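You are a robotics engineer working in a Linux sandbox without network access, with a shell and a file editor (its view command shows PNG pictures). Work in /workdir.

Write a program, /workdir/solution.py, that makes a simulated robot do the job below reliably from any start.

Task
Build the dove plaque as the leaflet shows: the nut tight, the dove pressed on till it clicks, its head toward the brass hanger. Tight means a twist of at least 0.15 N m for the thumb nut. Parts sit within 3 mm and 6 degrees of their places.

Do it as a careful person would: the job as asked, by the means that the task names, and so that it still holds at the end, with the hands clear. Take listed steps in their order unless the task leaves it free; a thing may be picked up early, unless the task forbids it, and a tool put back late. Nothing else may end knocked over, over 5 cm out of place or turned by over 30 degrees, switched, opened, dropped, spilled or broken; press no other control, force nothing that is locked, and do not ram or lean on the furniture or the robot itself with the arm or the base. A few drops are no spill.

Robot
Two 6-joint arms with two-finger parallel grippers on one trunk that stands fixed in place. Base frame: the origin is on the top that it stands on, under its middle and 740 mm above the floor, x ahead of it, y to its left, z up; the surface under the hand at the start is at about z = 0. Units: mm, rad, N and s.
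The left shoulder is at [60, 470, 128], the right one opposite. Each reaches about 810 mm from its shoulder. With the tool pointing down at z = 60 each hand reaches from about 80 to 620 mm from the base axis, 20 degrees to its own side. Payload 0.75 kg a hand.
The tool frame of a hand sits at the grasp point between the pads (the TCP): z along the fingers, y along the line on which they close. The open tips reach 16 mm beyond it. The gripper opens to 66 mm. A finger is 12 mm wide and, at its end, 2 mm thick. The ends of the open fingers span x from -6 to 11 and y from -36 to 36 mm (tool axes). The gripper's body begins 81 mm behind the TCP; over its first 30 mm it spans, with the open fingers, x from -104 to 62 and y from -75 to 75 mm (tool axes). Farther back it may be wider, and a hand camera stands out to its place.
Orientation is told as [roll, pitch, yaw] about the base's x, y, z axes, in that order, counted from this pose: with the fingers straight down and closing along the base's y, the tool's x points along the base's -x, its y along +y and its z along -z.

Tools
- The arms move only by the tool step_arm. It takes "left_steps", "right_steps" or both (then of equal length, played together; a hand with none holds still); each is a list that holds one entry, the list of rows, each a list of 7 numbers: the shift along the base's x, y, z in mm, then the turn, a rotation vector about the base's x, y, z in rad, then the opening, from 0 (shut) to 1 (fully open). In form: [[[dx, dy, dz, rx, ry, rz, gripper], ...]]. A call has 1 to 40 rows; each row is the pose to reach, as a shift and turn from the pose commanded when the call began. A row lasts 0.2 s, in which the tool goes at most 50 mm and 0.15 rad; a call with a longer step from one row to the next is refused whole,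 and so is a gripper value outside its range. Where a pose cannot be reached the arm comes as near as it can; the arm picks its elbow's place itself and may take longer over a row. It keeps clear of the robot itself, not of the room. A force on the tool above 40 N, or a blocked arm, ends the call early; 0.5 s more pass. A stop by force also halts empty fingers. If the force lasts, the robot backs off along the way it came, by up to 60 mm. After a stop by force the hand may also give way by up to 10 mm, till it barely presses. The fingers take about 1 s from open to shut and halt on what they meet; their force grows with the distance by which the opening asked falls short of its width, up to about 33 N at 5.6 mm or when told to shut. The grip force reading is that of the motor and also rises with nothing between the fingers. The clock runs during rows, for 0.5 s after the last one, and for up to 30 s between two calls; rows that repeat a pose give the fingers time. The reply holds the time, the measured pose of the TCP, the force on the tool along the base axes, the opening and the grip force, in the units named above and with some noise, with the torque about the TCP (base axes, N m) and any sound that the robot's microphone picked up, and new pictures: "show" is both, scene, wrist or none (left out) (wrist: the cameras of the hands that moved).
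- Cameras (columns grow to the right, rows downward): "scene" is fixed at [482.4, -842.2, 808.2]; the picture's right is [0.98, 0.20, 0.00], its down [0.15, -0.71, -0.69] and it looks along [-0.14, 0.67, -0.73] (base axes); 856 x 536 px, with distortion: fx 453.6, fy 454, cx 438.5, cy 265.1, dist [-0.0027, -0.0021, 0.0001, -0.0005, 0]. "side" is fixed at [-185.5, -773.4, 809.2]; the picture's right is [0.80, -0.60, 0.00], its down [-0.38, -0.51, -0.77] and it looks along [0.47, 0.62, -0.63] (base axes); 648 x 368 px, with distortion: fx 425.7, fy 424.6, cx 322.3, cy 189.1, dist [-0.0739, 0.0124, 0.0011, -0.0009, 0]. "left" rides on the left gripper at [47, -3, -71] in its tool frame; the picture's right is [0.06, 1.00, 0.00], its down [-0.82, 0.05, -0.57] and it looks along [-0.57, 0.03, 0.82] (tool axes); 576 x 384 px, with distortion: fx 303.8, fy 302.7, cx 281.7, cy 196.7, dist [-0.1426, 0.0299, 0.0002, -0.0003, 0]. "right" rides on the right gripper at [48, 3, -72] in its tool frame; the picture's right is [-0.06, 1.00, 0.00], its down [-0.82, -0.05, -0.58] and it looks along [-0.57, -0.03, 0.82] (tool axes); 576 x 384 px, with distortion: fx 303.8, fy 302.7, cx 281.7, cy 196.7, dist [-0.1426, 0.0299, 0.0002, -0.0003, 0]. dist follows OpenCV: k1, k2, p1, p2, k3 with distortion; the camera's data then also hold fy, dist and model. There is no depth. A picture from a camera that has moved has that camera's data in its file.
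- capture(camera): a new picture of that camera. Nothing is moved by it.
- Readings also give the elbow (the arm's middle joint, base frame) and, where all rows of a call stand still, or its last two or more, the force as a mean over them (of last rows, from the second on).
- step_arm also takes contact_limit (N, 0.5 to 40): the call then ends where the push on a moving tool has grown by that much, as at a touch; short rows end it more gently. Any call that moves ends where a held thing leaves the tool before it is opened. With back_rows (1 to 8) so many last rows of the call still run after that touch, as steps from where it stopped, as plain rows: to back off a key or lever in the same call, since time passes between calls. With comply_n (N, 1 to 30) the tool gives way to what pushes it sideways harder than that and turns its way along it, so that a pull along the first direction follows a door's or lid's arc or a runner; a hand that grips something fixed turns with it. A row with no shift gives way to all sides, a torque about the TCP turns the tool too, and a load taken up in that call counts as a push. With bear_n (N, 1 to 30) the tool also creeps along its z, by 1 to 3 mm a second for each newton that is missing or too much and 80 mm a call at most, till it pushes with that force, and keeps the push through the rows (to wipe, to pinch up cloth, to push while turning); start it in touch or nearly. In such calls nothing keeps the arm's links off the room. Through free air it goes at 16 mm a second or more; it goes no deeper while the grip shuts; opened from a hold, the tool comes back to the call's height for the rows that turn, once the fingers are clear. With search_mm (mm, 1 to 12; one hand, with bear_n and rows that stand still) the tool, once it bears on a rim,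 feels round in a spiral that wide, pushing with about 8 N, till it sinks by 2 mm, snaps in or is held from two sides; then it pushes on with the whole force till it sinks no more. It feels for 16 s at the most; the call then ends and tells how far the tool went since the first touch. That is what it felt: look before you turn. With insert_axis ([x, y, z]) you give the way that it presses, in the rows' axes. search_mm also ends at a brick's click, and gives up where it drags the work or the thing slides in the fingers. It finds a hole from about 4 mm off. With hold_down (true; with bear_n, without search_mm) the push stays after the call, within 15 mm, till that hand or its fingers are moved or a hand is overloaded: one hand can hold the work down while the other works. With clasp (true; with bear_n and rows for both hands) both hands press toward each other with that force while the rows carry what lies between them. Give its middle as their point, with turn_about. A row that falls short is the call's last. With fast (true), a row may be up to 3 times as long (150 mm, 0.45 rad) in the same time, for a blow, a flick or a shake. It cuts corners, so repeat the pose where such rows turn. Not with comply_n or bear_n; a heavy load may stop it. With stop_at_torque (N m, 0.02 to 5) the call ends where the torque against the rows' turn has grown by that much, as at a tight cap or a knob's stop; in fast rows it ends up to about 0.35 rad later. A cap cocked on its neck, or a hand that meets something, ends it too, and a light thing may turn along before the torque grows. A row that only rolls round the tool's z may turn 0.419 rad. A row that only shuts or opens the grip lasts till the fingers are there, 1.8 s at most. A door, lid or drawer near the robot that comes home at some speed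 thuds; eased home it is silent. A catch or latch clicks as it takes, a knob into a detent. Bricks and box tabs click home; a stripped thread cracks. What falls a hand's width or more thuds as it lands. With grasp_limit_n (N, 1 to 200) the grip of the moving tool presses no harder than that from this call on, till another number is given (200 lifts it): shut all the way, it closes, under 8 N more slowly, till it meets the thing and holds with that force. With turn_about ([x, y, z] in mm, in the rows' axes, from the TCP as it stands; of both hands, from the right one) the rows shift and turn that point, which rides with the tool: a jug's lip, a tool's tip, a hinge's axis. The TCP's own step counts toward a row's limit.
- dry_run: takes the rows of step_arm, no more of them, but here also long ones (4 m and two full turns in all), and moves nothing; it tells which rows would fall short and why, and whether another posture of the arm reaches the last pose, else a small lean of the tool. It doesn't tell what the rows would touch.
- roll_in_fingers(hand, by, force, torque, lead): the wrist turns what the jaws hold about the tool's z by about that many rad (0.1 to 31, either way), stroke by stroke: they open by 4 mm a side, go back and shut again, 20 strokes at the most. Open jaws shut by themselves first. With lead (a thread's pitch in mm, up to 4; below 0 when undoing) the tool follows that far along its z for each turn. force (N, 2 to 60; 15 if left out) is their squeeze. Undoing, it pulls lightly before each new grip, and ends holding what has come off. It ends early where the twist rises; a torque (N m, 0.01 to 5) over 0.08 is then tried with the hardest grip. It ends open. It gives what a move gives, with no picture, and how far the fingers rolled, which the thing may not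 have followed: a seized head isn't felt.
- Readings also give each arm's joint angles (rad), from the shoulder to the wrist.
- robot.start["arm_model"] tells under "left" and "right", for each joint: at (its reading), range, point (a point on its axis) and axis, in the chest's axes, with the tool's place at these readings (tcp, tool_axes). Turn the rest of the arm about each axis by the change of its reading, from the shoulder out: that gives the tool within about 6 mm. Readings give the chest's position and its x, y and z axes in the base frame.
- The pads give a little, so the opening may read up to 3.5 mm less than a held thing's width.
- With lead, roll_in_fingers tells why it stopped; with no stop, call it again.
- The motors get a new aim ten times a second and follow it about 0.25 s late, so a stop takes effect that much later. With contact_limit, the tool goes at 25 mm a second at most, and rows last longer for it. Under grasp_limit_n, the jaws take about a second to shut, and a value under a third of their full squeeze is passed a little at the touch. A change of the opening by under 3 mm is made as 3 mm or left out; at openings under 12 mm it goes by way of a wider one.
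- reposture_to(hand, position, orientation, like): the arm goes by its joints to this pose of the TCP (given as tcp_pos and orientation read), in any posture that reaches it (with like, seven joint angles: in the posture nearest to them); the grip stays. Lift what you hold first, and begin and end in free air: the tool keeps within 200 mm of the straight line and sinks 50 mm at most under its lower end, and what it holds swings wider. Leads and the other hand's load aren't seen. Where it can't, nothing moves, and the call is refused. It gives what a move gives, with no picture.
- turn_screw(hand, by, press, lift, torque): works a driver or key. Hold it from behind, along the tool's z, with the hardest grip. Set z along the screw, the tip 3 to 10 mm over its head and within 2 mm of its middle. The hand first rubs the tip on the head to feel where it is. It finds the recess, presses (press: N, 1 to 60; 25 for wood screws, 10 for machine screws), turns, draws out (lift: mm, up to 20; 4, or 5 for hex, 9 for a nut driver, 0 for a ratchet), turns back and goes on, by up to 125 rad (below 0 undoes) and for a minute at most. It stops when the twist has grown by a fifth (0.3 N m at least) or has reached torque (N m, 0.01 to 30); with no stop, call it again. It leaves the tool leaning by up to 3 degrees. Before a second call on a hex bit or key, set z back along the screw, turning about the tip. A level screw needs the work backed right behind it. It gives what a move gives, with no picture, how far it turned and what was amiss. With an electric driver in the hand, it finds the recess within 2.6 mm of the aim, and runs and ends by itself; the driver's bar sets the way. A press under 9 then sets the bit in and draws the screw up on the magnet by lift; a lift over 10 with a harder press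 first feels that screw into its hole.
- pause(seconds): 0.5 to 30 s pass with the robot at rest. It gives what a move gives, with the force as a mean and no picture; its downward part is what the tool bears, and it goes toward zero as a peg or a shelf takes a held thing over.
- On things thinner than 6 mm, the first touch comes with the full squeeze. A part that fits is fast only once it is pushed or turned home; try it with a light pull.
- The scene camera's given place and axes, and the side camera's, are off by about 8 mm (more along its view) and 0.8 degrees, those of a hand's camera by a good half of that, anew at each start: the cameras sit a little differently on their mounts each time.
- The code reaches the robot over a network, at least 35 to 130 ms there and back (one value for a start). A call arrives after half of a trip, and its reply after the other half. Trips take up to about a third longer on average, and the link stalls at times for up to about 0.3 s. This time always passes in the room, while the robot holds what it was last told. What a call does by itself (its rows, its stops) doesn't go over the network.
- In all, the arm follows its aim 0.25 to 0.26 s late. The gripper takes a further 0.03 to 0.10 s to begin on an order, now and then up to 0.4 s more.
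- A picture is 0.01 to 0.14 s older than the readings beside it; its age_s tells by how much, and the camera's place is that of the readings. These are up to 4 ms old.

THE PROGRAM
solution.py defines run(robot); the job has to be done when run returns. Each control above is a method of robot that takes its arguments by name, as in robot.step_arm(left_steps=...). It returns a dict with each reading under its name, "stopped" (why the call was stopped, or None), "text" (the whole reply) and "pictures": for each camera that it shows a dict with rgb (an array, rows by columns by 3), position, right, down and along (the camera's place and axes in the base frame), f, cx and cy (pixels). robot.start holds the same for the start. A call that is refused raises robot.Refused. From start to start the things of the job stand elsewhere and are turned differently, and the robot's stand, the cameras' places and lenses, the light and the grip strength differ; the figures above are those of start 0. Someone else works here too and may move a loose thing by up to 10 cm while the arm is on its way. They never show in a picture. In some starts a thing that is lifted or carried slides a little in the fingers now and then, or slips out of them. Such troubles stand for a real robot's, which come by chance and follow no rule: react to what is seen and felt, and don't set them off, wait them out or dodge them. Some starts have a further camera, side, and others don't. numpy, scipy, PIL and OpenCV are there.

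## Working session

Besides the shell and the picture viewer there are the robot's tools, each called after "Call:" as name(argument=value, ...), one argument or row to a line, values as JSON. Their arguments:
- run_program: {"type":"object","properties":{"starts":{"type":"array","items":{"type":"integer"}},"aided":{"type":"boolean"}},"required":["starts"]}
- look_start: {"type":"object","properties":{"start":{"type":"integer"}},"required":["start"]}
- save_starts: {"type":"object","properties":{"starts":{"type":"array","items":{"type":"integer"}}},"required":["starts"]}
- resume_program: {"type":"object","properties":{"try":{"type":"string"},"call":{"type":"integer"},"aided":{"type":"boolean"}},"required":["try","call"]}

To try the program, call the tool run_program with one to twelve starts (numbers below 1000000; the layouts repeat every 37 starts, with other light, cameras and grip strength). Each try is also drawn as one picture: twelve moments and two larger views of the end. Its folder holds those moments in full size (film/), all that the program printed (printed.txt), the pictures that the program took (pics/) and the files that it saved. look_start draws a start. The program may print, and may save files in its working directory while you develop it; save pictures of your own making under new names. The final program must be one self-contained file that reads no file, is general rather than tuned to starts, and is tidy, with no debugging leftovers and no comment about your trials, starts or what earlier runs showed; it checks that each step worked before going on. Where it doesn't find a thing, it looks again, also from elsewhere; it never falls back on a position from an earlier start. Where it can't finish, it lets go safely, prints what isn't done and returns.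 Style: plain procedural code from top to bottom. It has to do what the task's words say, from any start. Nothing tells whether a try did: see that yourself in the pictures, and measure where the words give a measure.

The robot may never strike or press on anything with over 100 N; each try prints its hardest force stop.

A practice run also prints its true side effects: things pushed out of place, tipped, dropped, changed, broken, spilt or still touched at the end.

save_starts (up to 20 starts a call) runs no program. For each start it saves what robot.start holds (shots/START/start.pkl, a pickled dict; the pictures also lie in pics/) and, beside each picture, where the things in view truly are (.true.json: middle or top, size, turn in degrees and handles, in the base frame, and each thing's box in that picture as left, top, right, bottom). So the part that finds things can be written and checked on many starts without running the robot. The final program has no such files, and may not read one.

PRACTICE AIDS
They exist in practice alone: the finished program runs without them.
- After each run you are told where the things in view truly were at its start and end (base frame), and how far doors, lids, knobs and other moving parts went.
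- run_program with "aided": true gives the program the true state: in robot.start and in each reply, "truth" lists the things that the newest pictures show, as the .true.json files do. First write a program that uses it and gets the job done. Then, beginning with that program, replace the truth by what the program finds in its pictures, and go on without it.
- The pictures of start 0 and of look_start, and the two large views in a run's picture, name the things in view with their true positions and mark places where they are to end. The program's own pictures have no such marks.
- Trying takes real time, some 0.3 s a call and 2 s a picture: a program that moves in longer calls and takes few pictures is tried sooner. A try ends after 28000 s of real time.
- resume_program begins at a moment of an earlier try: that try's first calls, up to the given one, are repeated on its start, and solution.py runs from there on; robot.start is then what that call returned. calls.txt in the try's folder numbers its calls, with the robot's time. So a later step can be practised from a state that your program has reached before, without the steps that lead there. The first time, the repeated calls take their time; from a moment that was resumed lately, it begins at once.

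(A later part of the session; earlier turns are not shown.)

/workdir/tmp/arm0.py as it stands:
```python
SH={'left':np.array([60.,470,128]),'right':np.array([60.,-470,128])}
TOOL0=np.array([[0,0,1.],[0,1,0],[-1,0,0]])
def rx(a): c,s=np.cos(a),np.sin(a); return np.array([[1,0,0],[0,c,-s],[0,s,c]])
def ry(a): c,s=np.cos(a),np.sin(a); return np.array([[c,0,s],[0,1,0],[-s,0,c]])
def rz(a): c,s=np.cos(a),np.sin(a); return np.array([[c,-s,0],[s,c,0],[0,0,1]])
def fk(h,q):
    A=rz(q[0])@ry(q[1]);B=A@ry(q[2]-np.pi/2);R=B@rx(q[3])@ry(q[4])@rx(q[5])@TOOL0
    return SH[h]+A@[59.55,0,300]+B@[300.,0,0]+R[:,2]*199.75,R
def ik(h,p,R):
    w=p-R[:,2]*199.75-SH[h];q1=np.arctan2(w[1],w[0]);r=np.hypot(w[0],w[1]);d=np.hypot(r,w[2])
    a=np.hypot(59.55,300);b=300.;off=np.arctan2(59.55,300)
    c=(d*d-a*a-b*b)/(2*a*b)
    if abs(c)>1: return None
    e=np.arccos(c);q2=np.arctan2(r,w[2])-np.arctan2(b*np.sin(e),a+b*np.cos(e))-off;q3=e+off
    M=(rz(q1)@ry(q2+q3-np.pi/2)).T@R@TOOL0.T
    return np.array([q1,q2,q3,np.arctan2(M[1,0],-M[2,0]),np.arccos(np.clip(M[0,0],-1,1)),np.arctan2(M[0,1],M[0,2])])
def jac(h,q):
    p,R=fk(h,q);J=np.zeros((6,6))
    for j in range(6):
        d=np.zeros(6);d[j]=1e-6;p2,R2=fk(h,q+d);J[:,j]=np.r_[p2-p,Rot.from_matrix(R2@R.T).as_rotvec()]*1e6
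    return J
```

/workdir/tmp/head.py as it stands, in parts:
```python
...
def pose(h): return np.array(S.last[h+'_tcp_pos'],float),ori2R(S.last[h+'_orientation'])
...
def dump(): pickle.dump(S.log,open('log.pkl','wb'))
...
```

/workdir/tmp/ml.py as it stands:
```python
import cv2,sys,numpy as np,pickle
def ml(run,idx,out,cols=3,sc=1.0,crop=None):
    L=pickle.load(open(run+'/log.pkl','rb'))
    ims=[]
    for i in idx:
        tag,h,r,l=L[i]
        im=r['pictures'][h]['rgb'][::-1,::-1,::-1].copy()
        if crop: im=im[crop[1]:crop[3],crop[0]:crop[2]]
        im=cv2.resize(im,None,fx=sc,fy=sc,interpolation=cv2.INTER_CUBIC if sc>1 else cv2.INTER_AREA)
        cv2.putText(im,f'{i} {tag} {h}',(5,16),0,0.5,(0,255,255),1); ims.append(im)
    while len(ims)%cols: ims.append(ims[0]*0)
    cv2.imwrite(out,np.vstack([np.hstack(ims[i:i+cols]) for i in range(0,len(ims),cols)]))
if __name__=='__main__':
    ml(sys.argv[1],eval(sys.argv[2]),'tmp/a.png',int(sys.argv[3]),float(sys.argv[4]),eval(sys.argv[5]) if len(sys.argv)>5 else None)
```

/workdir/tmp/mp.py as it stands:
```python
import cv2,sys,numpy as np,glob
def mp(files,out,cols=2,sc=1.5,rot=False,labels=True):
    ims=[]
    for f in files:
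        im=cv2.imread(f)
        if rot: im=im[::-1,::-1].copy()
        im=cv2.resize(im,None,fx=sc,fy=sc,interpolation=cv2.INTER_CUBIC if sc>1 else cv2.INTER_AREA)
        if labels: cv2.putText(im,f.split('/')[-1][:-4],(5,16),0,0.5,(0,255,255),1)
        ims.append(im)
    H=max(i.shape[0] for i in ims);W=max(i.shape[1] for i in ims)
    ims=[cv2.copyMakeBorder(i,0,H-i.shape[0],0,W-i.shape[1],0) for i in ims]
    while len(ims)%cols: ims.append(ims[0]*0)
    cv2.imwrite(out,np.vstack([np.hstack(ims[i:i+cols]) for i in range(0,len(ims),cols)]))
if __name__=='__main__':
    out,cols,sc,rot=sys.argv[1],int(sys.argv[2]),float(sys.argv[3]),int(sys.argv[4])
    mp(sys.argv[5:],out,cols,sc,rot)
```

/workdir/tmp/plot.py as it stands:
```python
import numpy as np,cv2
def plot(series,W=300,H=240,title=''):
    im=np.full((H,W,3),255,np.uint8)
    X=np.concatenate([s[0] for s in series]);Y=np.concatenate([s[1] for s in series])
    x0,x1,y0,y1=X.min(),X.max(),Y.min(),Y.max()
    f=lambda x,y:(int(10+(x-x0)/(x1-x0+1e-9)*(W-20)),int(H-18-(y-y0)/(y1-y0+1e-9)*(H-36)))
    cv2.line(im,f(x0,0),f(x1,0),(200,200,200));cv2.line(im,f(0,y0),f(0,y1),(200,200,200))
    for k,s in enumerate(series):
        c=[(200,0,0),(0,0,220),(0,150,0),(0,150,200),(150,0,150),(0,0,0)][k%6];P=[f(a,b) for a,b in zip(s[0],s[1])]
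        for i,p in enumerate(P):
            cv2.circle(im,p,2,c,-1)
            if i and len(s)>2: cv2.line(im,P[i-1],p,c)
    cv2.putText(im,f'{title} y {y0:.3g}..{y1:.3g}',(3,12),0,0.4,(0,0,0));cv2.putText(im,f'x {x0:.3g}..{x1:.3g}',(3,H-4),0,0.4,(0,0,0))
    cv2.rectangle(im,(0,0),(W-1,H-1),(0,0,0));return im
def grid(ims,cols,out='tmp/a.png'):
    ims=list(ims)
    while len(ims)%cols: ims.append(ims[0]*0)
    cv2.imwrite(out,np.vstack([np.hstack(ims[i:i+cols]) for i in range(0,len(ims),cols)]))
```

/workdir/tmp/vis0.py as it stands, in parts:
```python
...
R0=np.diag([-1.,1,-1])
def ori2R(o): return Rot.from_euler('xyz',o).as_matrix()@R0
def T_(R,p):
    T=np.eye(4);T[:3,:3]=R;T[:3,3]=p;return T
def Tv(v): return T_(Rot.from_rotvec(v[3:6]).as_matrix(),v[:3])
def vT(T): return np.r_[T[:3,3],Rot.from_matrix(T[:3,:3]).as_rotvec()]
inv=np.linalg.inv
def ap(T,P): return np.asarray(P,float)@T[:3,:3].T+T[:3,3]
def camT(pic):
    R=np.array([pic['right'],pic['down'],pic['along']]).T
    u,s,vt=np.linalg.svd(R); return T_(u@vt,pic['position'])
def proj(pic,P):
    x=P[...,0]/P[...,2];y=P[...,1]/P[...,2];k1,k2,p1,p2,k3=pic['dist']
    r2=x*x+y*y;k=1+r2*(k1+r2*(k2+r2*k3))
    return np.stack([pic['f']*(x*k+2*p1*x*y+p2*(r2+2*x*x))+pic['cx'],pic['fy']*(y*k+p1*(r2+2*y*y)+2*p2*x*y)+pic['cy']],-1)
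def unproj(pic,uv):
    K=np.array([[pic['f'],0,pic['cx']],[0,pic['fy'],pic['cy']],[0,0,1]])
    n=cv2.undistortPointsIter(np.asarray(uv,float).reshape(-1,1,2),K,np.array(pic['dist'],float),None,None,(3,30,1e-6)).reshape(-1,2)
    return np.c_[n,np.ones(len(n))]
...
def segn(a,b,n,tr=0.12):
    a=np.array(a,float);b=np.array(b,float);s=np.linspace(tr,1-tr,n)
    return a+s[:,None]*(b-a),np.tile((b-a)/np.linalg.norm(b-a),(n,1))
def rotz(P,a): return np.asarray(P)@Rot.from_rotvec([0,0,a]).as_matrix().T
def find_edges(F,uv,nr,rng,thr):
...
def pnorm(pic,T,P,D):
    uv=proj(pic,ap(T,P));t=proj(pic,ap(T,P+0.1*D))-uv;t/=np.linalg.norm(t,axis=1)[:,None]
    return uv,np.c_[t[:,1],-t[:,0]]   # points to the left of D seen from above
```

View /workdir/tmp/a.png

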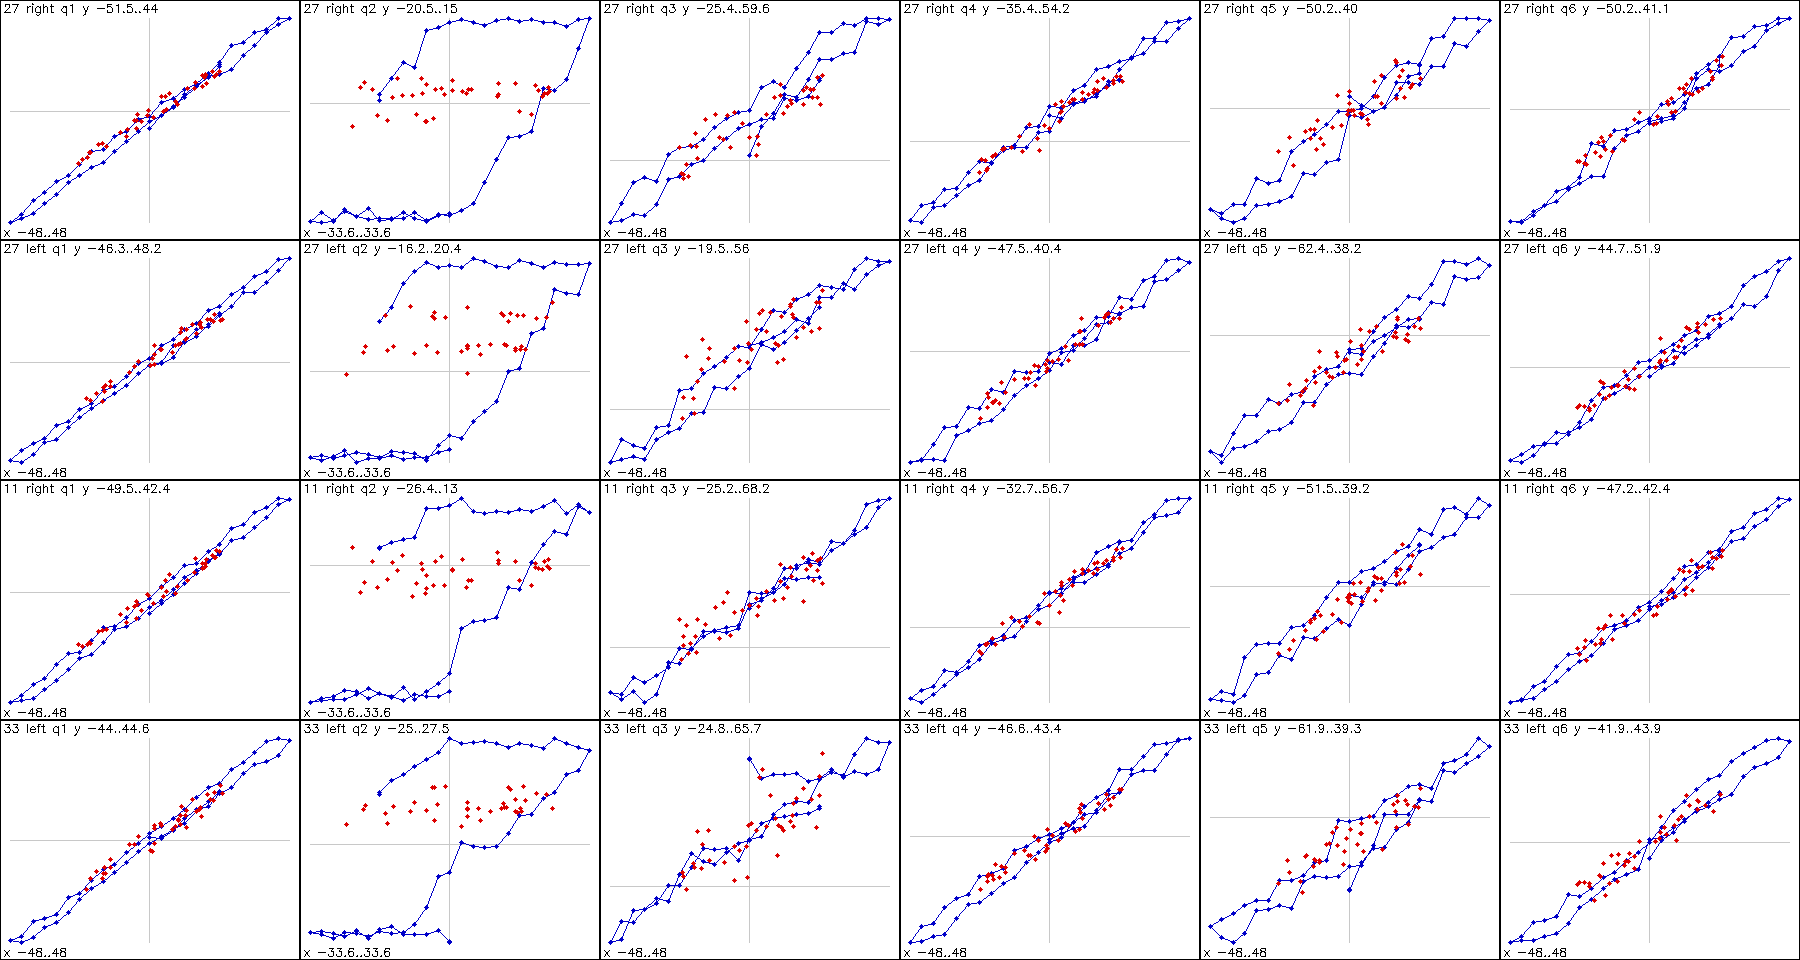

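```bash
cd /workdir; cat >> tmp/vis0.py <<'E'
def plate_model0():
    s0,sw,ww,rim,h,rin,yin,rout,yout=15.7,4.15,4.15,95,7.46,33.9,7.01,53.93,5.05
    P=[];D=[]
    def add(a,b,n,an):
        p,d=segn(a,b,n);P.append(rotz(p,an));D.append(rotz(d,an))
    for i in range(12):
        an=i*np.pi/6;w=sw
        c=[(75-s0,-w,0),(75+s0,-w,0),(75+s0,w,0),(75-s0,w,0)]
        for j in range(4): add(c[j],c[(j+1)%4],[12,3][j%2],an)
        add((rout,-yout,h),(rin,-yin,h),8,an);add((rin,-yin,h),(rin,yin,h),6,an);add((rin,yin,h),(rout,yout,h),8,an)
        add((rout,yout,h),rotz([rout,-yout,h],np.pi/6),8,an)
    return np.vstack(P),np.vstack(D)
PM0=plate_model0()
def fit_plate0(pic,Tp,init=True):
    im=pic['rgb'].astype(float);Tc=camT(pic);x=vT(inv(Tc)@Tp)
    if init:
        blue=((im[...,2]-im[...,0])/(im.sum(2)+20)>0.06).astype(np.uint8)
        n,lab,st,ce=cv2.connectedComponentsWithStats(blue); k=1+np.argmax(st[1:,4]); b=(lab==k).astype(np.uint8)
        cs,hi=cv2.findContours(b,cv2.RETR_CCOMP,cv2.CHAIN_APPROX_NONE)
        holes=[x for x,hh in zip(cs,hi[0]) if hh[3]>=0 and 100<cv2.contourArea(x)<2000]
        cen=np.array([[m['m10']/m['m00'],m['m01']/m['m00']] for m in map(cv2.moments,holes)])
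        d=unproj(pic,cen)@Tc[:3,:3].T; P=Tc[:3,3]+d*((8-Tc[2,3])/d[:,2])[:,None]
        f=least_squares(lambda x:np.hypot(*(P[:,:2]-x[:2]).T)-75,Tp[:2,3],loss='soft_l1').x
        an=np.arctan2(*(P[:,:2]-f[:2]).T[::-1])-vT(Tp)[5]; k=np.round(an/(np.pi/6))
        M=np.c_[75*np.cos(k*np.pi/6),75*np.sin(k*np.pi/6),k*0]
        x0=x.copy()
        x=least_squares(lambda x:np.r_[(proj(pic,ap(Tv(x),M))-cen).ravel(),(x-x0)[3:]*5],x,loss='soft_l1').x
    P,D=PM0;F=im[...,0]+0.3*im[...,1]-0.4*im[...,2];dark=cv2.dilate((im.max(2)<50).astype(np.uint8),np.ones((3,3)))
    for rng in (4,2,1):
        uv,nr=pnorm(pic,Tv(x),P,D);o,ok,b=find_edges(F,uv,nr,rng,10);ok&=map_coordinates(dark,uv.T[::-1],order=0)==0
        q=(uv+nr*o[:,None])[ok];n=nr[ok]
        f=least_squares(lambda x:((proj(pic,ap(Tv(x),P[ok]))-q)*n).sum(1),x,loss='cauchy',f_scale=0.3,x_scale='jac');x=f.x
    return Tv(x),ok.sum(),np.median(np.abs(f.fun))
E
cat > tmp/h2.py <<'E'
import sys; sys.path.insert(0,'tmp')
from vis0 import *
exec(open('tmp/arm0.py').read())
s=27;hh='right'
a=np.radians(-12);c=np.array([236,-13,8])-22*np.array([np.cos(a),np.sin(a),0]);Tp=Tv(np.r_[c,0,0,a])
rec=[x for x in pickle.load(open(f'runs/005_start{s}/rec.pkl','rb'))[1:] if x[0]==hh][:-1]
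q0=ik(hh,rec[0][1],rec[0][2]);np.set_printoptions(precision=1)
Tm=None
for k,(h,p,R,r) in enumerate(rec[:60]):
    qc=ik(h,p,R);qm=ik(h,np.array(r[h+'_tcp_pos']),ori2R(r[h+'_orientation']));qj=np.array(r[h+'_joint angles'])[[0,1,3,4,5,6]]
    out=''
    if r['pictures']:
        pic=r['pictures'][h];T,n,e=fit_plate0(pic,Tp);Tc=Tp@inv(T)
        if Tm is None: Tm=inv(T_(ori2R(r[h+'_orientation']),r[h+'_tcp_pos']))@Tc
        Tt=Tc@inv(Tm);Tn=camT(pic);qn=ik(h,*(lambda T:(T[:3,3],T[:3,:3]))(Tn@inv(T_(R0@Tn[:3,:3]*0+ (ori2R(r[h+'_orientation']).T@Tn[:3,:3]),[47.1,4.5,-71.4]))))
        out=f'{1000*(ik(h,Tt[:3,3],Tt[:3,:3])-q0)} dcam {Tc[:3,3]-Tn[:3,3]} dt {Tt[:3,3]-r[h+"_tcp_pos"]}'
    print(k,round(1000*(qc-q0)[0]),np.round(1000*(qj-q0)).astype(int),1000*(qm-q0),out)
E
python3 tmp/h2.py
```

```text
0 0 [ -9 -18   1  12   7  -8] [ -7.8 -19.1   2.2  11.3   5.1  -6.3] 
1 0 [ -9 -18   1  12   7  -8] [ -7.8 -19.1   2.2  11.3   5.1  -6.3] [ -7.8 -19.1   2.2  11.3   5.1  -6.3] dcam [-6.9  7.4  1.5] dt [-0.  0.  0.]
2 4 [ -4 -18  13  12   2  -8] [ -1.8 -19.5  14.5   9.9   1.5  -5.1] 
3 8 [  1 -20  17  17   2  -4] [  2.5 -20.4  19.8  16.2  -1.2  -3.7] [  2.3 -19.1  18.5  15.5   0.5  -3.5] dcam [-6.8  7.3  1.4] dt [ 0.2 -0.1 -0.3]
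4 12 [  7 -20  26  17   2  -1] [  6.8 -20.   27.9  17.5   0.4   0.4] 
5 16 [ 12 -20  27  23  12  13] [ 12.  -18.9  26.6  21.1  11.6  14.2] [ 12.5 -19.3  28.2  20.9  10.5  15.2] dcam [-7.1  7.4  1.4] dt [-0.2 -0.1 -0.3]
6 20 [ 17 -20  33  24  12  17] [ 16.5 -20.2  33.9  24.7  11.6  18.1] 
7 24 [ 17 -20  41  33  12  17] [ 17.6 -20.3  42.5  31.7  10.5  17.1] [ 18.1 -20.3  44.3  31.4   8.6  19.4] dcam [-6.9  7.4  1.1] dt [-0.2 -0.  -0.6]
8 28 [ 21 -20  43  37  19  20] [ 20.  -18.3  42.2  37.   18.6  19.8] 
9 32 [ 26 -20  45  38  19  25] [ 26.6 -19.6  44.8  38.5  18.6  26.2] [ 27.7 -20.4  47.6  37.4  15.4  27.4] dcam [-7.1  7.5  1.2] dt [-0.3  0.  -0.5]
10 36 [ 31 -20  47  44  28  27] [ 31.3 -18.6  45.1  43.7  28.6  28.3] 
11 40 [ 36 -20  57  44  28  34] [ 37.2 -20.2  58.3  43.7  27.3  35.6] [ 37.5 -20.3  59.7  43.2  24.3  36.2] dcam [-7.   7.7  1.1] dt [ 0.   0.2 -0.4]
12 44 [ 40 -20  59  51  35  36] [ 40.9 -19.   57.   49.6  34.1  38.6] 
13 48 [ 43 -20  59  56  40  39] [ 44.  -20.4  59.1  54.2  38.8  41.1] [ 44.3 -21.   63.1  55.   35.   42.1] dcam [-7.1  7.4  1.1] dt [-0.4 -0.2 -0.9]
14 44 [ 43 -20  59  54  42  39] [ 43.8 -20.5  59.4  52.6  39.9  41.1] 
15 40 [ 38 -20  59  54  42  36] [ 38.6 -20.5  59.6  52.4  39.8  37.9] [ 39.5 -20.6  62.5  52.   36.8  38.8] dcam [-7.2  7.3  0.9] dt [-0.4 -0.  -0.8]
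16 36 [ 36 -20  59  45  40  36] [ 36.9 -18.4  56.6  45.2  40.   37.1] 
17 32 [ 33 -20  57  44  33  32] [ 32.5 -19.6  57.1  45.2  31.7  32.7] [ 34.  -20.5  60.6  42.9  28.6  34.7] dcam [-7.2  7.5  0.7] dt [-0.3 -0.2 -0.6]
18 28 [ 29 -20  52  37  33  31] [ 30.9 -20.   53.6  36.3  31.   32.4] 
19 24 [ 22 -20  52  35  21  24] [ 22.9 -20.   53.4  35.1  19.4  23.6] [ 24.1 -21.2  56.9  33.4  15.8  25.5] dcam [-7.2  7.4  0.8] dt [-0.3 -0.1 -0.5]
20 20 [ 17 -20  45  33  21  18] [ 17.8 -20.   45.4  33.   20.2  20.1] 
21 16 [ 14 -20  38  31  21  15] [ 13.4 -19.9  38.5  31.7  19.1  16. ] [ 14.6 -19.7  40.3  29.7  17.4  17.9] dcam [-7.1  7.5  1.2] dt [-0.2 -0.1 -0.6]
22 12 [ 10 -20  33  24  14   6] [ 10.3 -18.9  30.7  24.5  13.8   7. ] 
23 8 [  7 -20  33  23   7   3] [  6.4 -20.3  33.2  22.6   5.3   3.3] [  7.1 -20.   34.7  21.1   3.6   4.8] dcam [-7.   7.4  1.2] dt [-0.1  0.  -0.6]
24 4 [  3 -20  31  16   0   1] [  4.4 -19.2  30.6  14.9   0.1   2.3] 
25 0 [ -2 -18  20  16   0  -4] [ -2.  -19.3  21.   15.1  -1.5  -4.1] [ -1.4 -18.4  20.3  14.1  -0.5  -2.7] dcam [-7.1  7.5  1.3] dt [-0.1  0.  -0.2]
26 -4 [ -4 -18  19   7   0  -6] [ -3.8 -18.6  20.    6.5  -1.2  -5.7] 
27 -8 [ -9 -17  17   7  -5 -11] [ -9.1 -17.3  17.6   6.2  -7.2  -8.9] [ -9.1 -17.2  18.3   5.   -7.3  -9.2] dcam [-6.8  7.5  1.4] dt [ 0.2 -0.2 -0.2]
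28 -12 [-13 -13  13  -2  -9 -13] [-11.7 -13.7  14.   -1.8 -11.3  -9.5] 
29 -16 [-20 -10   8  -2 -14 -18] [-17.6  -9.7   8.9  -2.5 -14.6 -16.3] [-18.1 -10.2   9.6  -2.7 -14.9 -16.9] dcam [-7.   7.4  1.4] dt [ 0.2 -0.2 -0. ]
30 -20 [-20  -6   7  -9 -17 -18] [-18.5  -5.9   5.9  -9.9 -18.8 -15.1] 
31 -24 [-25  -6   7  -9 -31 -32] [-24.5  -5.6   5.7  -8.7 -31.8 -30.3] [-24.7  -4.9   5.3  -9.  -31.1 -30.8] dcam [-6.9  7.2  1.6] dt [ 0.1 -0.1 -0.2]
32 -28 [-30  -4   1 -14 -31 -36] [-29.7  -4.9   2.5 -13.6 -33.3 -34.7] 
33 -32 [-33   1  -6 -21 -31 -39] [-32.8   2.7  -8.7 -20.6 -31.  -36.7] [-33.1   3.4  -9.5 -21.6 -29.7 -38.1] dcam [-6.7  7.3  1.3] dt [ 0.3 -0.2 -0.1]
34 -36 [-39   3  -7 -21 -40 -43] [-37.9   2.3  -7.  -21.2 -42.7 -42.7] 
35 -40 [-42   4  -9 -28 -42 -44] [-41.5   4.3  -8.9 -27.  -42.5 -45.3] [-40.1   6.1 -11.7 -30.8 -39.3 -42.7] dcam [-7.1  7.6  1.6] dt [ 0.  -0.  -0.1]
36 -44 [-49  10 -20 -28 -43 -50] [-48.1   9.6 -17.7 -28.1 -46.6 -49.9] 
37 -48 [-51  15 -25 -35 -43 -51] [-51.5  14.9 -25.4 -34.5 -44.8 -50.2] [-51.2  17.1 -29.4 -36.6 -41.  -50.1] dcam [-6.7  7.5  1.6] dt [0.3 0.1 0. ]
38 -44 [-51  15 -25 -35 -47 -51] [-49.7  14.7 -24.6 -35.4 -48.5 -50.2] 
39 -40 [-49  15 -25 -28 -47 -50] [-47.7  13.4 -22.4 -28.8 -50.2 -47.4] [-47.9  17.  -28.4 -30.5 -44.6 -47.6] dcam [-6.6  7.6  1.5] dt [ 0.5  0.1 -0. ]
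40 -36 [-42  15 -23 -28 -47 -44] [-42.9  14.1 -22.9 -28.  -48.6 -42.8] 
41 -32 [-39  15 -20 -23 -42 -41] [-38.5  14.2 -18.2 -23.5 -43.1 -41. ] [-38.7  16.9 -22.9 -24.6 -39.5 -40.8] dcam [-6.8  7.6  1.6] dt [0.4 0.3 0.1]
42 -28 [-33  15  -7 -21 -42 -36] [-33.   14.7  -7.6 -19.5 -42.5 -35.9] 
43 -24 [-30  15  -7 -16 -40 -34] [-29.7  14.3  -6.6 -17.  -41.1 -33. ] [-29.4  15.4  -8.3 -18.  -40.2 -32.8] dcam [-7.   7.6  1.3] dt [ 0.1  0.2 -0. ]
44 -20 [-26  15   0  -9 -38 -32] [-26.2  15.   -1.5  -9.2 -38.8 -29.8] 
45 -16 [-25  15   1  -3 -28 -32] [-23.6  14.4   0.2  -3.9 -29.  -30. ] [-23.6  14.4   0.9  -5.1 -29.3 -30.3] dcam [-7.   7.2  1.4] dt [ 0.1 -0.2 -0.2]
46 -12 [-20  15   5  -3 -28 -18] [-18.6  13.7   5.1  -2.6 -29.3 -17.2] 
47 -8 [-14  15  10  -2 -23 -13] [-13.8  14.1   9.4  -2.8 -24.  -11.4] [-13.3  15.2   8.2  -4.5 -23.5 -11.7] dcam [-6.8  7.6  1.4] dt [ 0.1  0.2 -0.2]
48 -4 [ -9  13  15   5 -23 -11] [ -9.2  14.7  13.5   4.2 -22.6  -9.9] 
49 0 [-6 13 17  5 -3 -8] [-4.6 14.1 15.4  4.5 -3.1 -5.4] [-4.1 15.1 15.4  3.  -3.4 -5.2] dcam [-6.9  7.6  1.1] dt [ 0.1 -0.  -0.5]
50 4 [-2 13 17 16 -3 -6] [-1.7 13.4 17.1 14.7 -3.9 -4.1] 
51 8 [ 1 13 17 17  0 -4] [ 1.8 12.7 17.6 16.5 -1.3 -2.8] [ 2.4 13.8 17.2 15.5 -2.4 -1.8] dcam [-7.   7.8  1.3] dt [ 0.   0.3 -0.4]
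52 12 [ 8  6 27 19  0  3] [ 8.1  6.4 26.  18.3  0.3  3.2] 
53 16 [12  6 27 21  5  6] [12.5  7.2 25.  19.9  5.5  9.3] [13.3  6.4 27.8 18.9  3.1  9.2] dcam [-7.1  7.7  1.1] dt [-0.2 -0.1 -0.4]
54 20 [15  4 27 26 14 10] [16.3  4.5 26.8 26.1 14.3 11.3] 
55 24 [21  1 34 28 16 18] [21.1  1.6 33.6 26.6 15.3 19.9] [22.1  0.2 37.1 25.5 11.8 21.2] dcam [-7.1  7.5  1.2] dt [-0.3 -0.1 -0.4]
56 24 [21  1 34 28 19 24] [22.1  0.6 34.3 27.1 19.  23.8] 
57 24 [21  1 34 28 19 24] [22.1  0.6 34.3 27.1 19.  23.8] 
58 24 [21  1 34 28 19 24] [22.1  0.6 34.3 27.1 19.  23.8] 
59 24 [21  1 34 28 19 24] [22.1  0.6 34.3 27.1 19.  23.8] 
```

```bash
cd /workdir
python3 tmp/ml.py runs/004_start27 "[22,35,37,11]" 2 1.6
```

```text
(no output)
```

View /workdir/tmp/a.png

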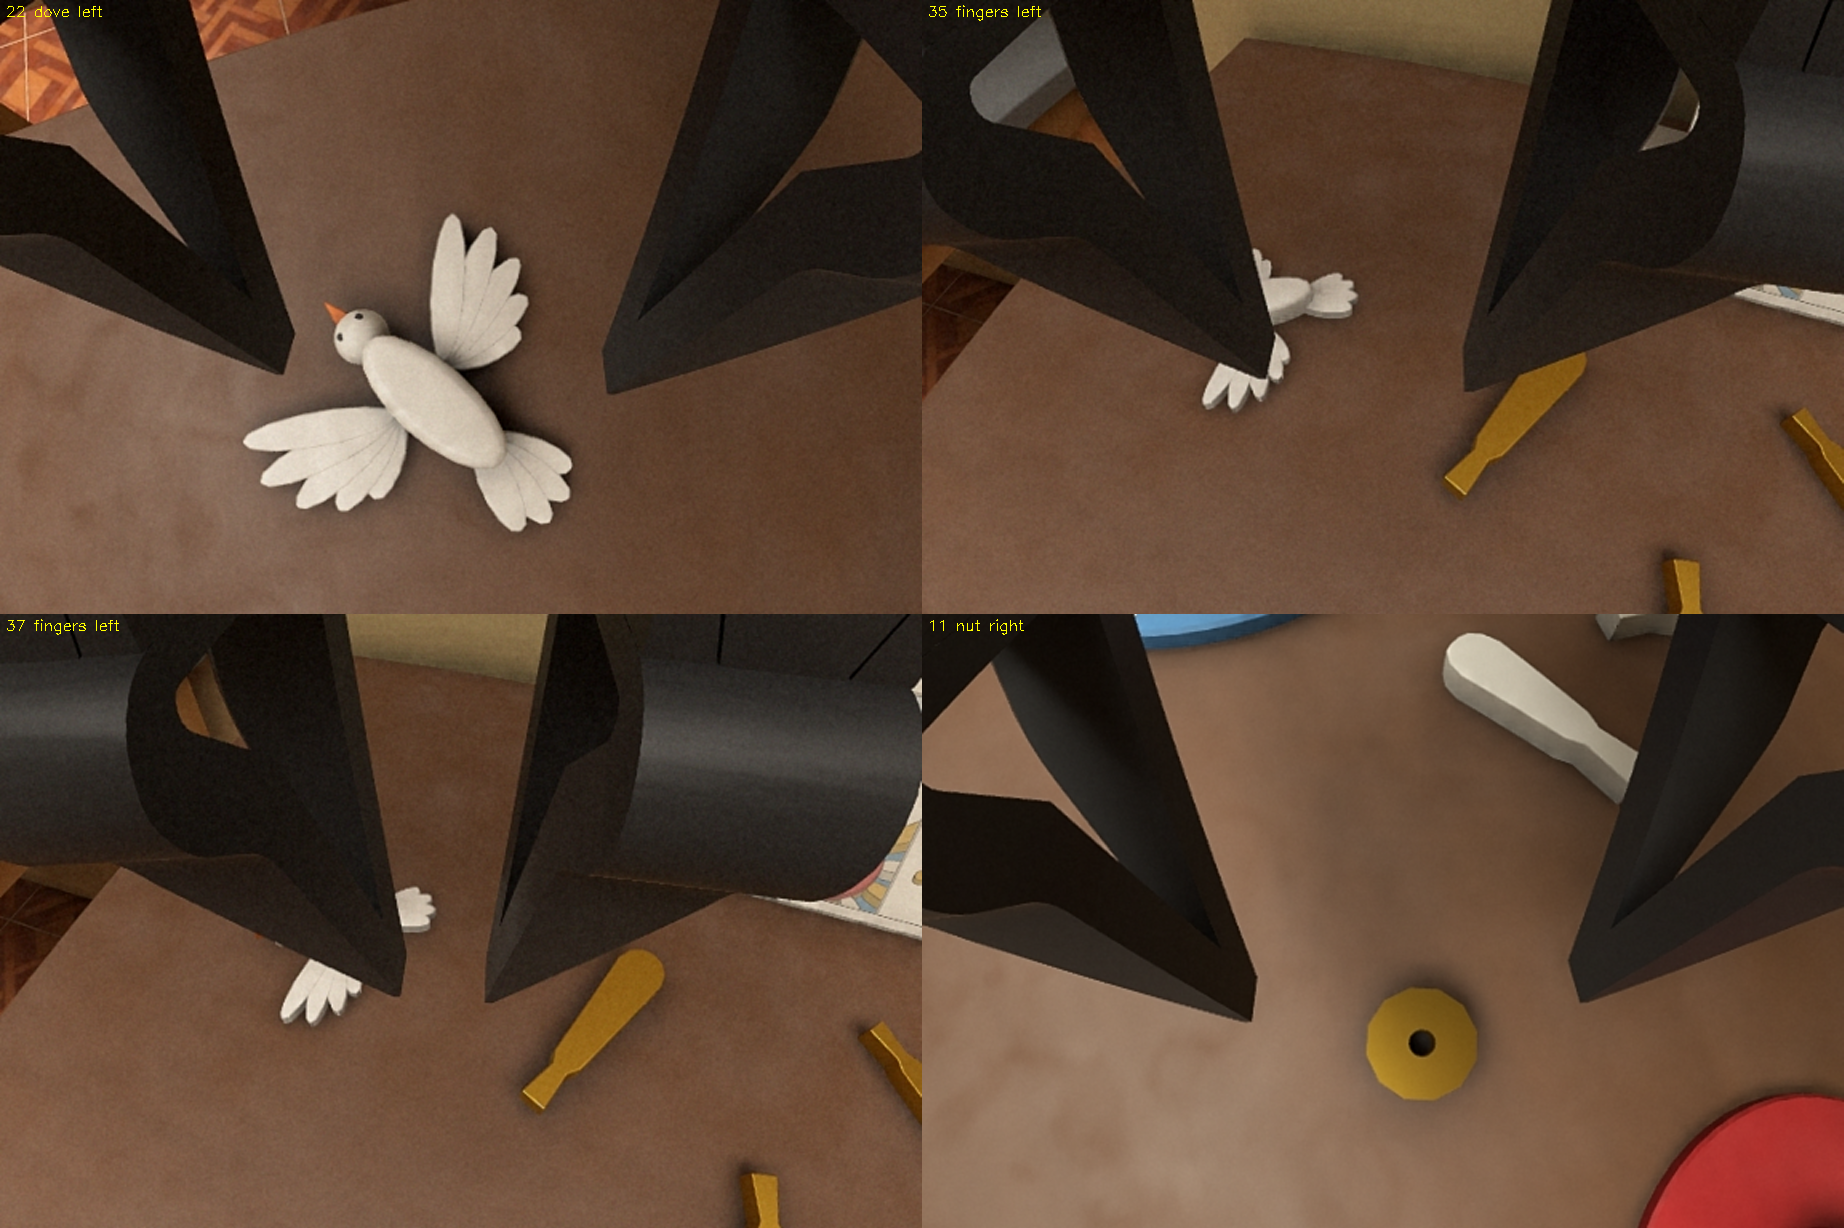

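```bash
cd /workdir; cat > tmp/f1.py <<'E'
import sys; sys.path.insert(0,'tmp')
from vis0 import *
from scipy.sparse import lil_matrix
L=pickle.load(open('runs/004_start27/log.pkl','rb'))
def mount(l,pic,h): return inv(T_(ori2R(l[h+'_orientation']),l[h+'_tcp_pos']))@camT(pic)
views=[]  # pic, gap, group, nominal
groups={}
for s in range(37):
    l=pickle.load(open(f'shots/{s}/start.pkl','rb'))
    for h in('left','right'): views.append([l['pictures'][h],l[h+'_finger_gap'],(s,h),mount(l,l['pictures'][h],h)])
for i in (35,36,37,22,11):
    tag,h,r,l=L[i];views.append([r['pictures'][h],l[h+'_finger_gap'],(27,h),mount(l,r['pictures'][h],h)])
NOM={h:Tv(np.mean([vT(inv(views[0 if h=='left' else 1][3])@v[3]) for v in views[:74] if v[2][1]==h],0)) for h in('left','right')}
NOM={h:views[0 if h=='left' else 1][3]@NOM[h] for h in NOM}
print({h:NOM[h].round(4).tolist() for h in NOM})
pic=views[77][0];M=NOM['left']
for nm,(x,y),sg in [('A',(284,374),1),('B',(294,335),1),('C',(142,320),1),('D',(190,0),1),('A',(608,394),-1),('B',(602,352),-1),('C',(760,347),-1),('D',(727,0),-1)]:
    d=unproj(pic,[[575-x/1.6,383-y/1.6]])[0]@M[:3,:3].T;print(nm,M[:3,3]+d*(sg*33-M[1,3])/d[1])
def model(g,gap):
    P=[];D=[]
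    for sg in(1,-1):
        A,B,C,E,A2=[np.array([p[0],sg*(p[1]+gap/2),p[2]]) for p in g.reshape(5,3)]
        for a,b,n,tr in((C,A2,20,0.05),(A,B,8,0.2),(B,E,20,0.05)):
            p,d=segn(a,b,n,tr);P.append(p);D.append(d*sg)
    return np.vstack(P),np.vstack(D)
g0=np.array([5,0,16, -5,0,16, 14,6,-14, -14,0,-24, 5,1,16.])
keys=sorted(set(v[2] for v in views));X=np.zeros((len(keys),6))
Fs=[np.log(cv2.GaussianBlur(v[0]['rgb'].astype(np.float32)[...,0],(0,0),0.7)+15) for v in views]
def coarse(v,F,g):
    P,D=model(g,v[1]);M=NOM[v[2][1]];best=None
    Fb=cv2.GaussianBlur(F,(0,0),2);gx=cv2.Sobel(Fb,-1,1,0)/8;gy=cv2.Sobel(Fb,-1,0,1)/8
    uv,nr=pnorm(v[0],inv(M),P,D)
    G=np.mgrid[-10:10.1:1,-10:10.1:1,-12:12.1:1.5].reshape(3,-1).T
    uv=proj(v[0],ap(inv(M),P)[None]-G[:,None]);u=np.clip(np.round(uv).astype(int),0,[575,383])
    sc=np.clip(gx[u[...,1],u[...,0]]*nr[:,0]+gy[u[...,1],u[...,0]]*nr[:,1],-.05,.05)*SG
    sc=sc.mean(1);k=sc.argmax();return G[k],sc[k]
for SG in(1,-1): print(SG,coarse(views[77],Fs[77],g0))
pickle.dump((views,NOM),open('tmp/f1.pkl','wb'))
E
python3 tmp/f1.py
```

```text
{'left': [[0.0598, -0.8167, -0.574, 47.2159], [0.9982, 0.049, 0.0343, -1.5993], [0.0001, -0.575, 0.8182, -71.4292], [0.0, 0.0, 0.0, 1.0]], 'right': [[-0.0596, -0.8168, -0.5738, 46.9629], [0.9982, -0.0487, -0.0343, 4.5001], [0.0001, -0.5749, 0.8183, -71.2749], [0.0, 0.0, 0.0, 1.0]]}
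A [12.4 33.   4.2]
B [ 4.73 33.    3.64]
C [ 24.63  33.   -32.51]
D [ -6.38  33.   -50.68]
A [ -3.27 -33.    39.07]
B [-16.1  -33.    40.74]
C [ 19.82 -33.   -25.5 ]
D [-23.52 -33.   -45.47]
1 (array([ 10.,   3., -12.]), np.float64(0.008372430385868991))
-1 (array([-6.,  2.,  0.]), np.float64(0.049935662604596705))
```

```bash
cd /workdir; cat >> tmp/f1.py <<'E'
SG=-1
g=g0.copy()
for k,key in enumerate(keys):
    j=[i for i,v in enumerate(views) if v[2]==key][0]
    t,sc=coarse(views[j],Fs[j],g);X[k,:3]=t
Fs=[cv2.GaussianBlur(v[0]['rgb'].astype(np.float32)[...,0],(0,0),0.5) for v in views]
def Tct(v,X): return inv(NOM[v[2][1]]@Tv(X[keys.index(v[2])]))
for rng in(8,5,3,2,1.5):
    obs=[]
    for v,F in zip(views,Fs):
        P,D=model(g,v[1]);uv,nr=pnorm(v[0],Tct(v,X),P,D);nr=nr*SG
        o,ok,b=find_edges(np.sqrt(F),uv,nr,rng,0.3);obs.append((ok,(uv+nr*o[:,None])[ok],nr[ok]))
    def res(x):
        g=x[:15];X=x[15:].reshape(-1,6);out=[]
        for v,(ok,q,n) in zip(views,obs):
            P,D=model(g,v[1]);out.append(((proj(v[0],ap(Tct(v,X),P[ok]))-q)*n).sum(1))
        return np.concatenate(out+[(X/[3,3,3,.005,.005,.005]).ravel()*0.3,(g-g0)*[.001,.01,.001,.001,.01,.001,.001,.001,1,.001,.001,1,.001,.01,1]])
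    x=np.r_[g,X.ravel()];n=len(res(x));Sp=lil_matrix((n,len(x)),dtype=int);Sp[:,:15]=1;i0=0
    for v,(ok,q,nn) in zip(views,obs):
        k=keys.index(v[2]);Sp[i0:i0+len(q),15+6*k:21+6*k]=1;i0+=len(q)
    for k in range(X.size): Sp[i0+k,15+k]=1
    f=least_squares(res,x,jac_sparsity=Sp,loss='soft_l1',f_scale=0.5,x_scale='jac',max_nfev=15);g=f.x[:15];X=f.x[15:].reshape(-1,6)
    print(g.reshape(5,3).tolist(),np.median(np.abs(f.fun[:i0])),X.std(0),X.mean(0),np.degrees(X[:,3:].std(0)))
print(np.abs(X).max(0))
E
python3 tmp/f1.py | tail -3 | sed 's/\([0-9]\.[0-9][0-9]\)[0-9]*/\1/g'
```

```text
[[101.94, 3.24, 22.40], [-1.37, -0.03, 16.07], [14.31, 14.87, -13.97], [-15.85, 3.97, -24.02], [8.24, 2.09, 16.00]] 0.07 [2.95 2.87 5.74 0.01 0.01 0.01] [-0.89  0.14 -0.26 -0.    0.    0.  ] [0.29 0.39 0.3 ]
[[178.34, 5.44, 25.95], [-1.31, -0.03, 15.75], [14.36, 14.92, -14.01], [-15.72, 3.96, -23.99], [8.29, 2.05, 16.03]] 0.07 [2.94 2.85 5.78 0.   0.01 0.  ] [-0.91  0.1  -0.32 -0.    0.    0.  ] [0.29 0.36 0.29]
[ 7.44  6.16 12.05  0.01  0.02  0.01]
```

```bash
cd /workdir
cat > tmp/c1.py <<'E'
import sys; sys.path.insert(0,'tmp')
from vis0 import *
from plot import *
def feats(rgb):
    im=cv2.GaussianBlur(rgb.astype(np.float32),(0,0),0.8)+6
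    u=np.log(im[...,0]/im[...,1]);v=np.log(im[...,2]/im[...,1]);l=np.log(im[...,1])
    m=(u>0.15)&(u<0.65)&(v>-0.55)&(v<-0.08)&(im[...,0]>65)
    return u,v,l,m
L=pickle.load(open('runs/004_start27/log.pkl','rb'))
print([ (h[0],)+tuple(round(float(np.median(x[f[3]])),2) for x in f[:3]) for tag,h,r,l in L[::2] for f in [feats(r['pictures'][h]['rgb'])]])
ims=[];st=[]
for s in range(37):
    l=pickle.load(open(f'shots/{s}/start.pkl','rb'))
    for h in('left','right'):
        rgb=l['pictures'][h]['rgb'];u,v,lg,m=feats(rgb);u0,v0,l0=[np.median(x[m]) for x in(u,v,lg)];st.append((u0,v0,l0))
        if s in(3,4,9,14,19,22,26,31,35) and h=='left' or s in(9,20,30) and h=='right':
            H=np.zeros((384,384,3),np.uint8)
            iu=np.clip(((u-u0+1.4)/2.8*384).astype(int),0,383);iv=np.clip(((0.9-(v-v0))/2.8*384).astype(int),0,383)
            H[iv,iu]=rgb[...,::-1];H[:,192,1]|=60;H[123,:,1]|=60
            ims.append(cv2.resize(np.hstack([rgb[...,::-1],H]),None,fx=.65,fy=.65,interpolation=cv2.INTER_AREA))
st=np.array(st);print(st.min(0),st.max(0),st.mean(0));grid(ims,3)
E
python3 tmp/c1.py
```

```text
[('r', 0.28, -0.28, 4.65), ('r', 0.28, -0.29, 4.53), ('r', 0.29, -0.31, 4.43), ('r', 0.26, -0.32, 4.62), ('r', 0.28, -0.27, 4.38), ('r', 0.32, -0.33, 4.4), ('r', 0.29, -0.28, 4.5), ('r', 0.29, -0.28, 4.48), ('r', 0.3, -0.3, 4.44), ('l', 0.31, -0.26, 4.51), ('l', 0.34, -0.31, 4.45), ('l', 0.32, -0.27, 4.33), ('l', 0.33, -0.33, 4.28), ('l', 0.31, -0.28, 4.35), ('l', 0.3, -0.27, 4.62), ('l', 0.33, -0.31, 4.37), ('l', 0.33, -0.31, 4.43), ('l', 0.31, -0.33, 4.44), ('l', 0.33, -0.29, 4.44), ('l', 0.33, -0.28, 4.39)]
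[ 0.25 -0.4   4.34] [ 0.41 -0.21  4.82] [ 0.31 -0.3   4.56]
```

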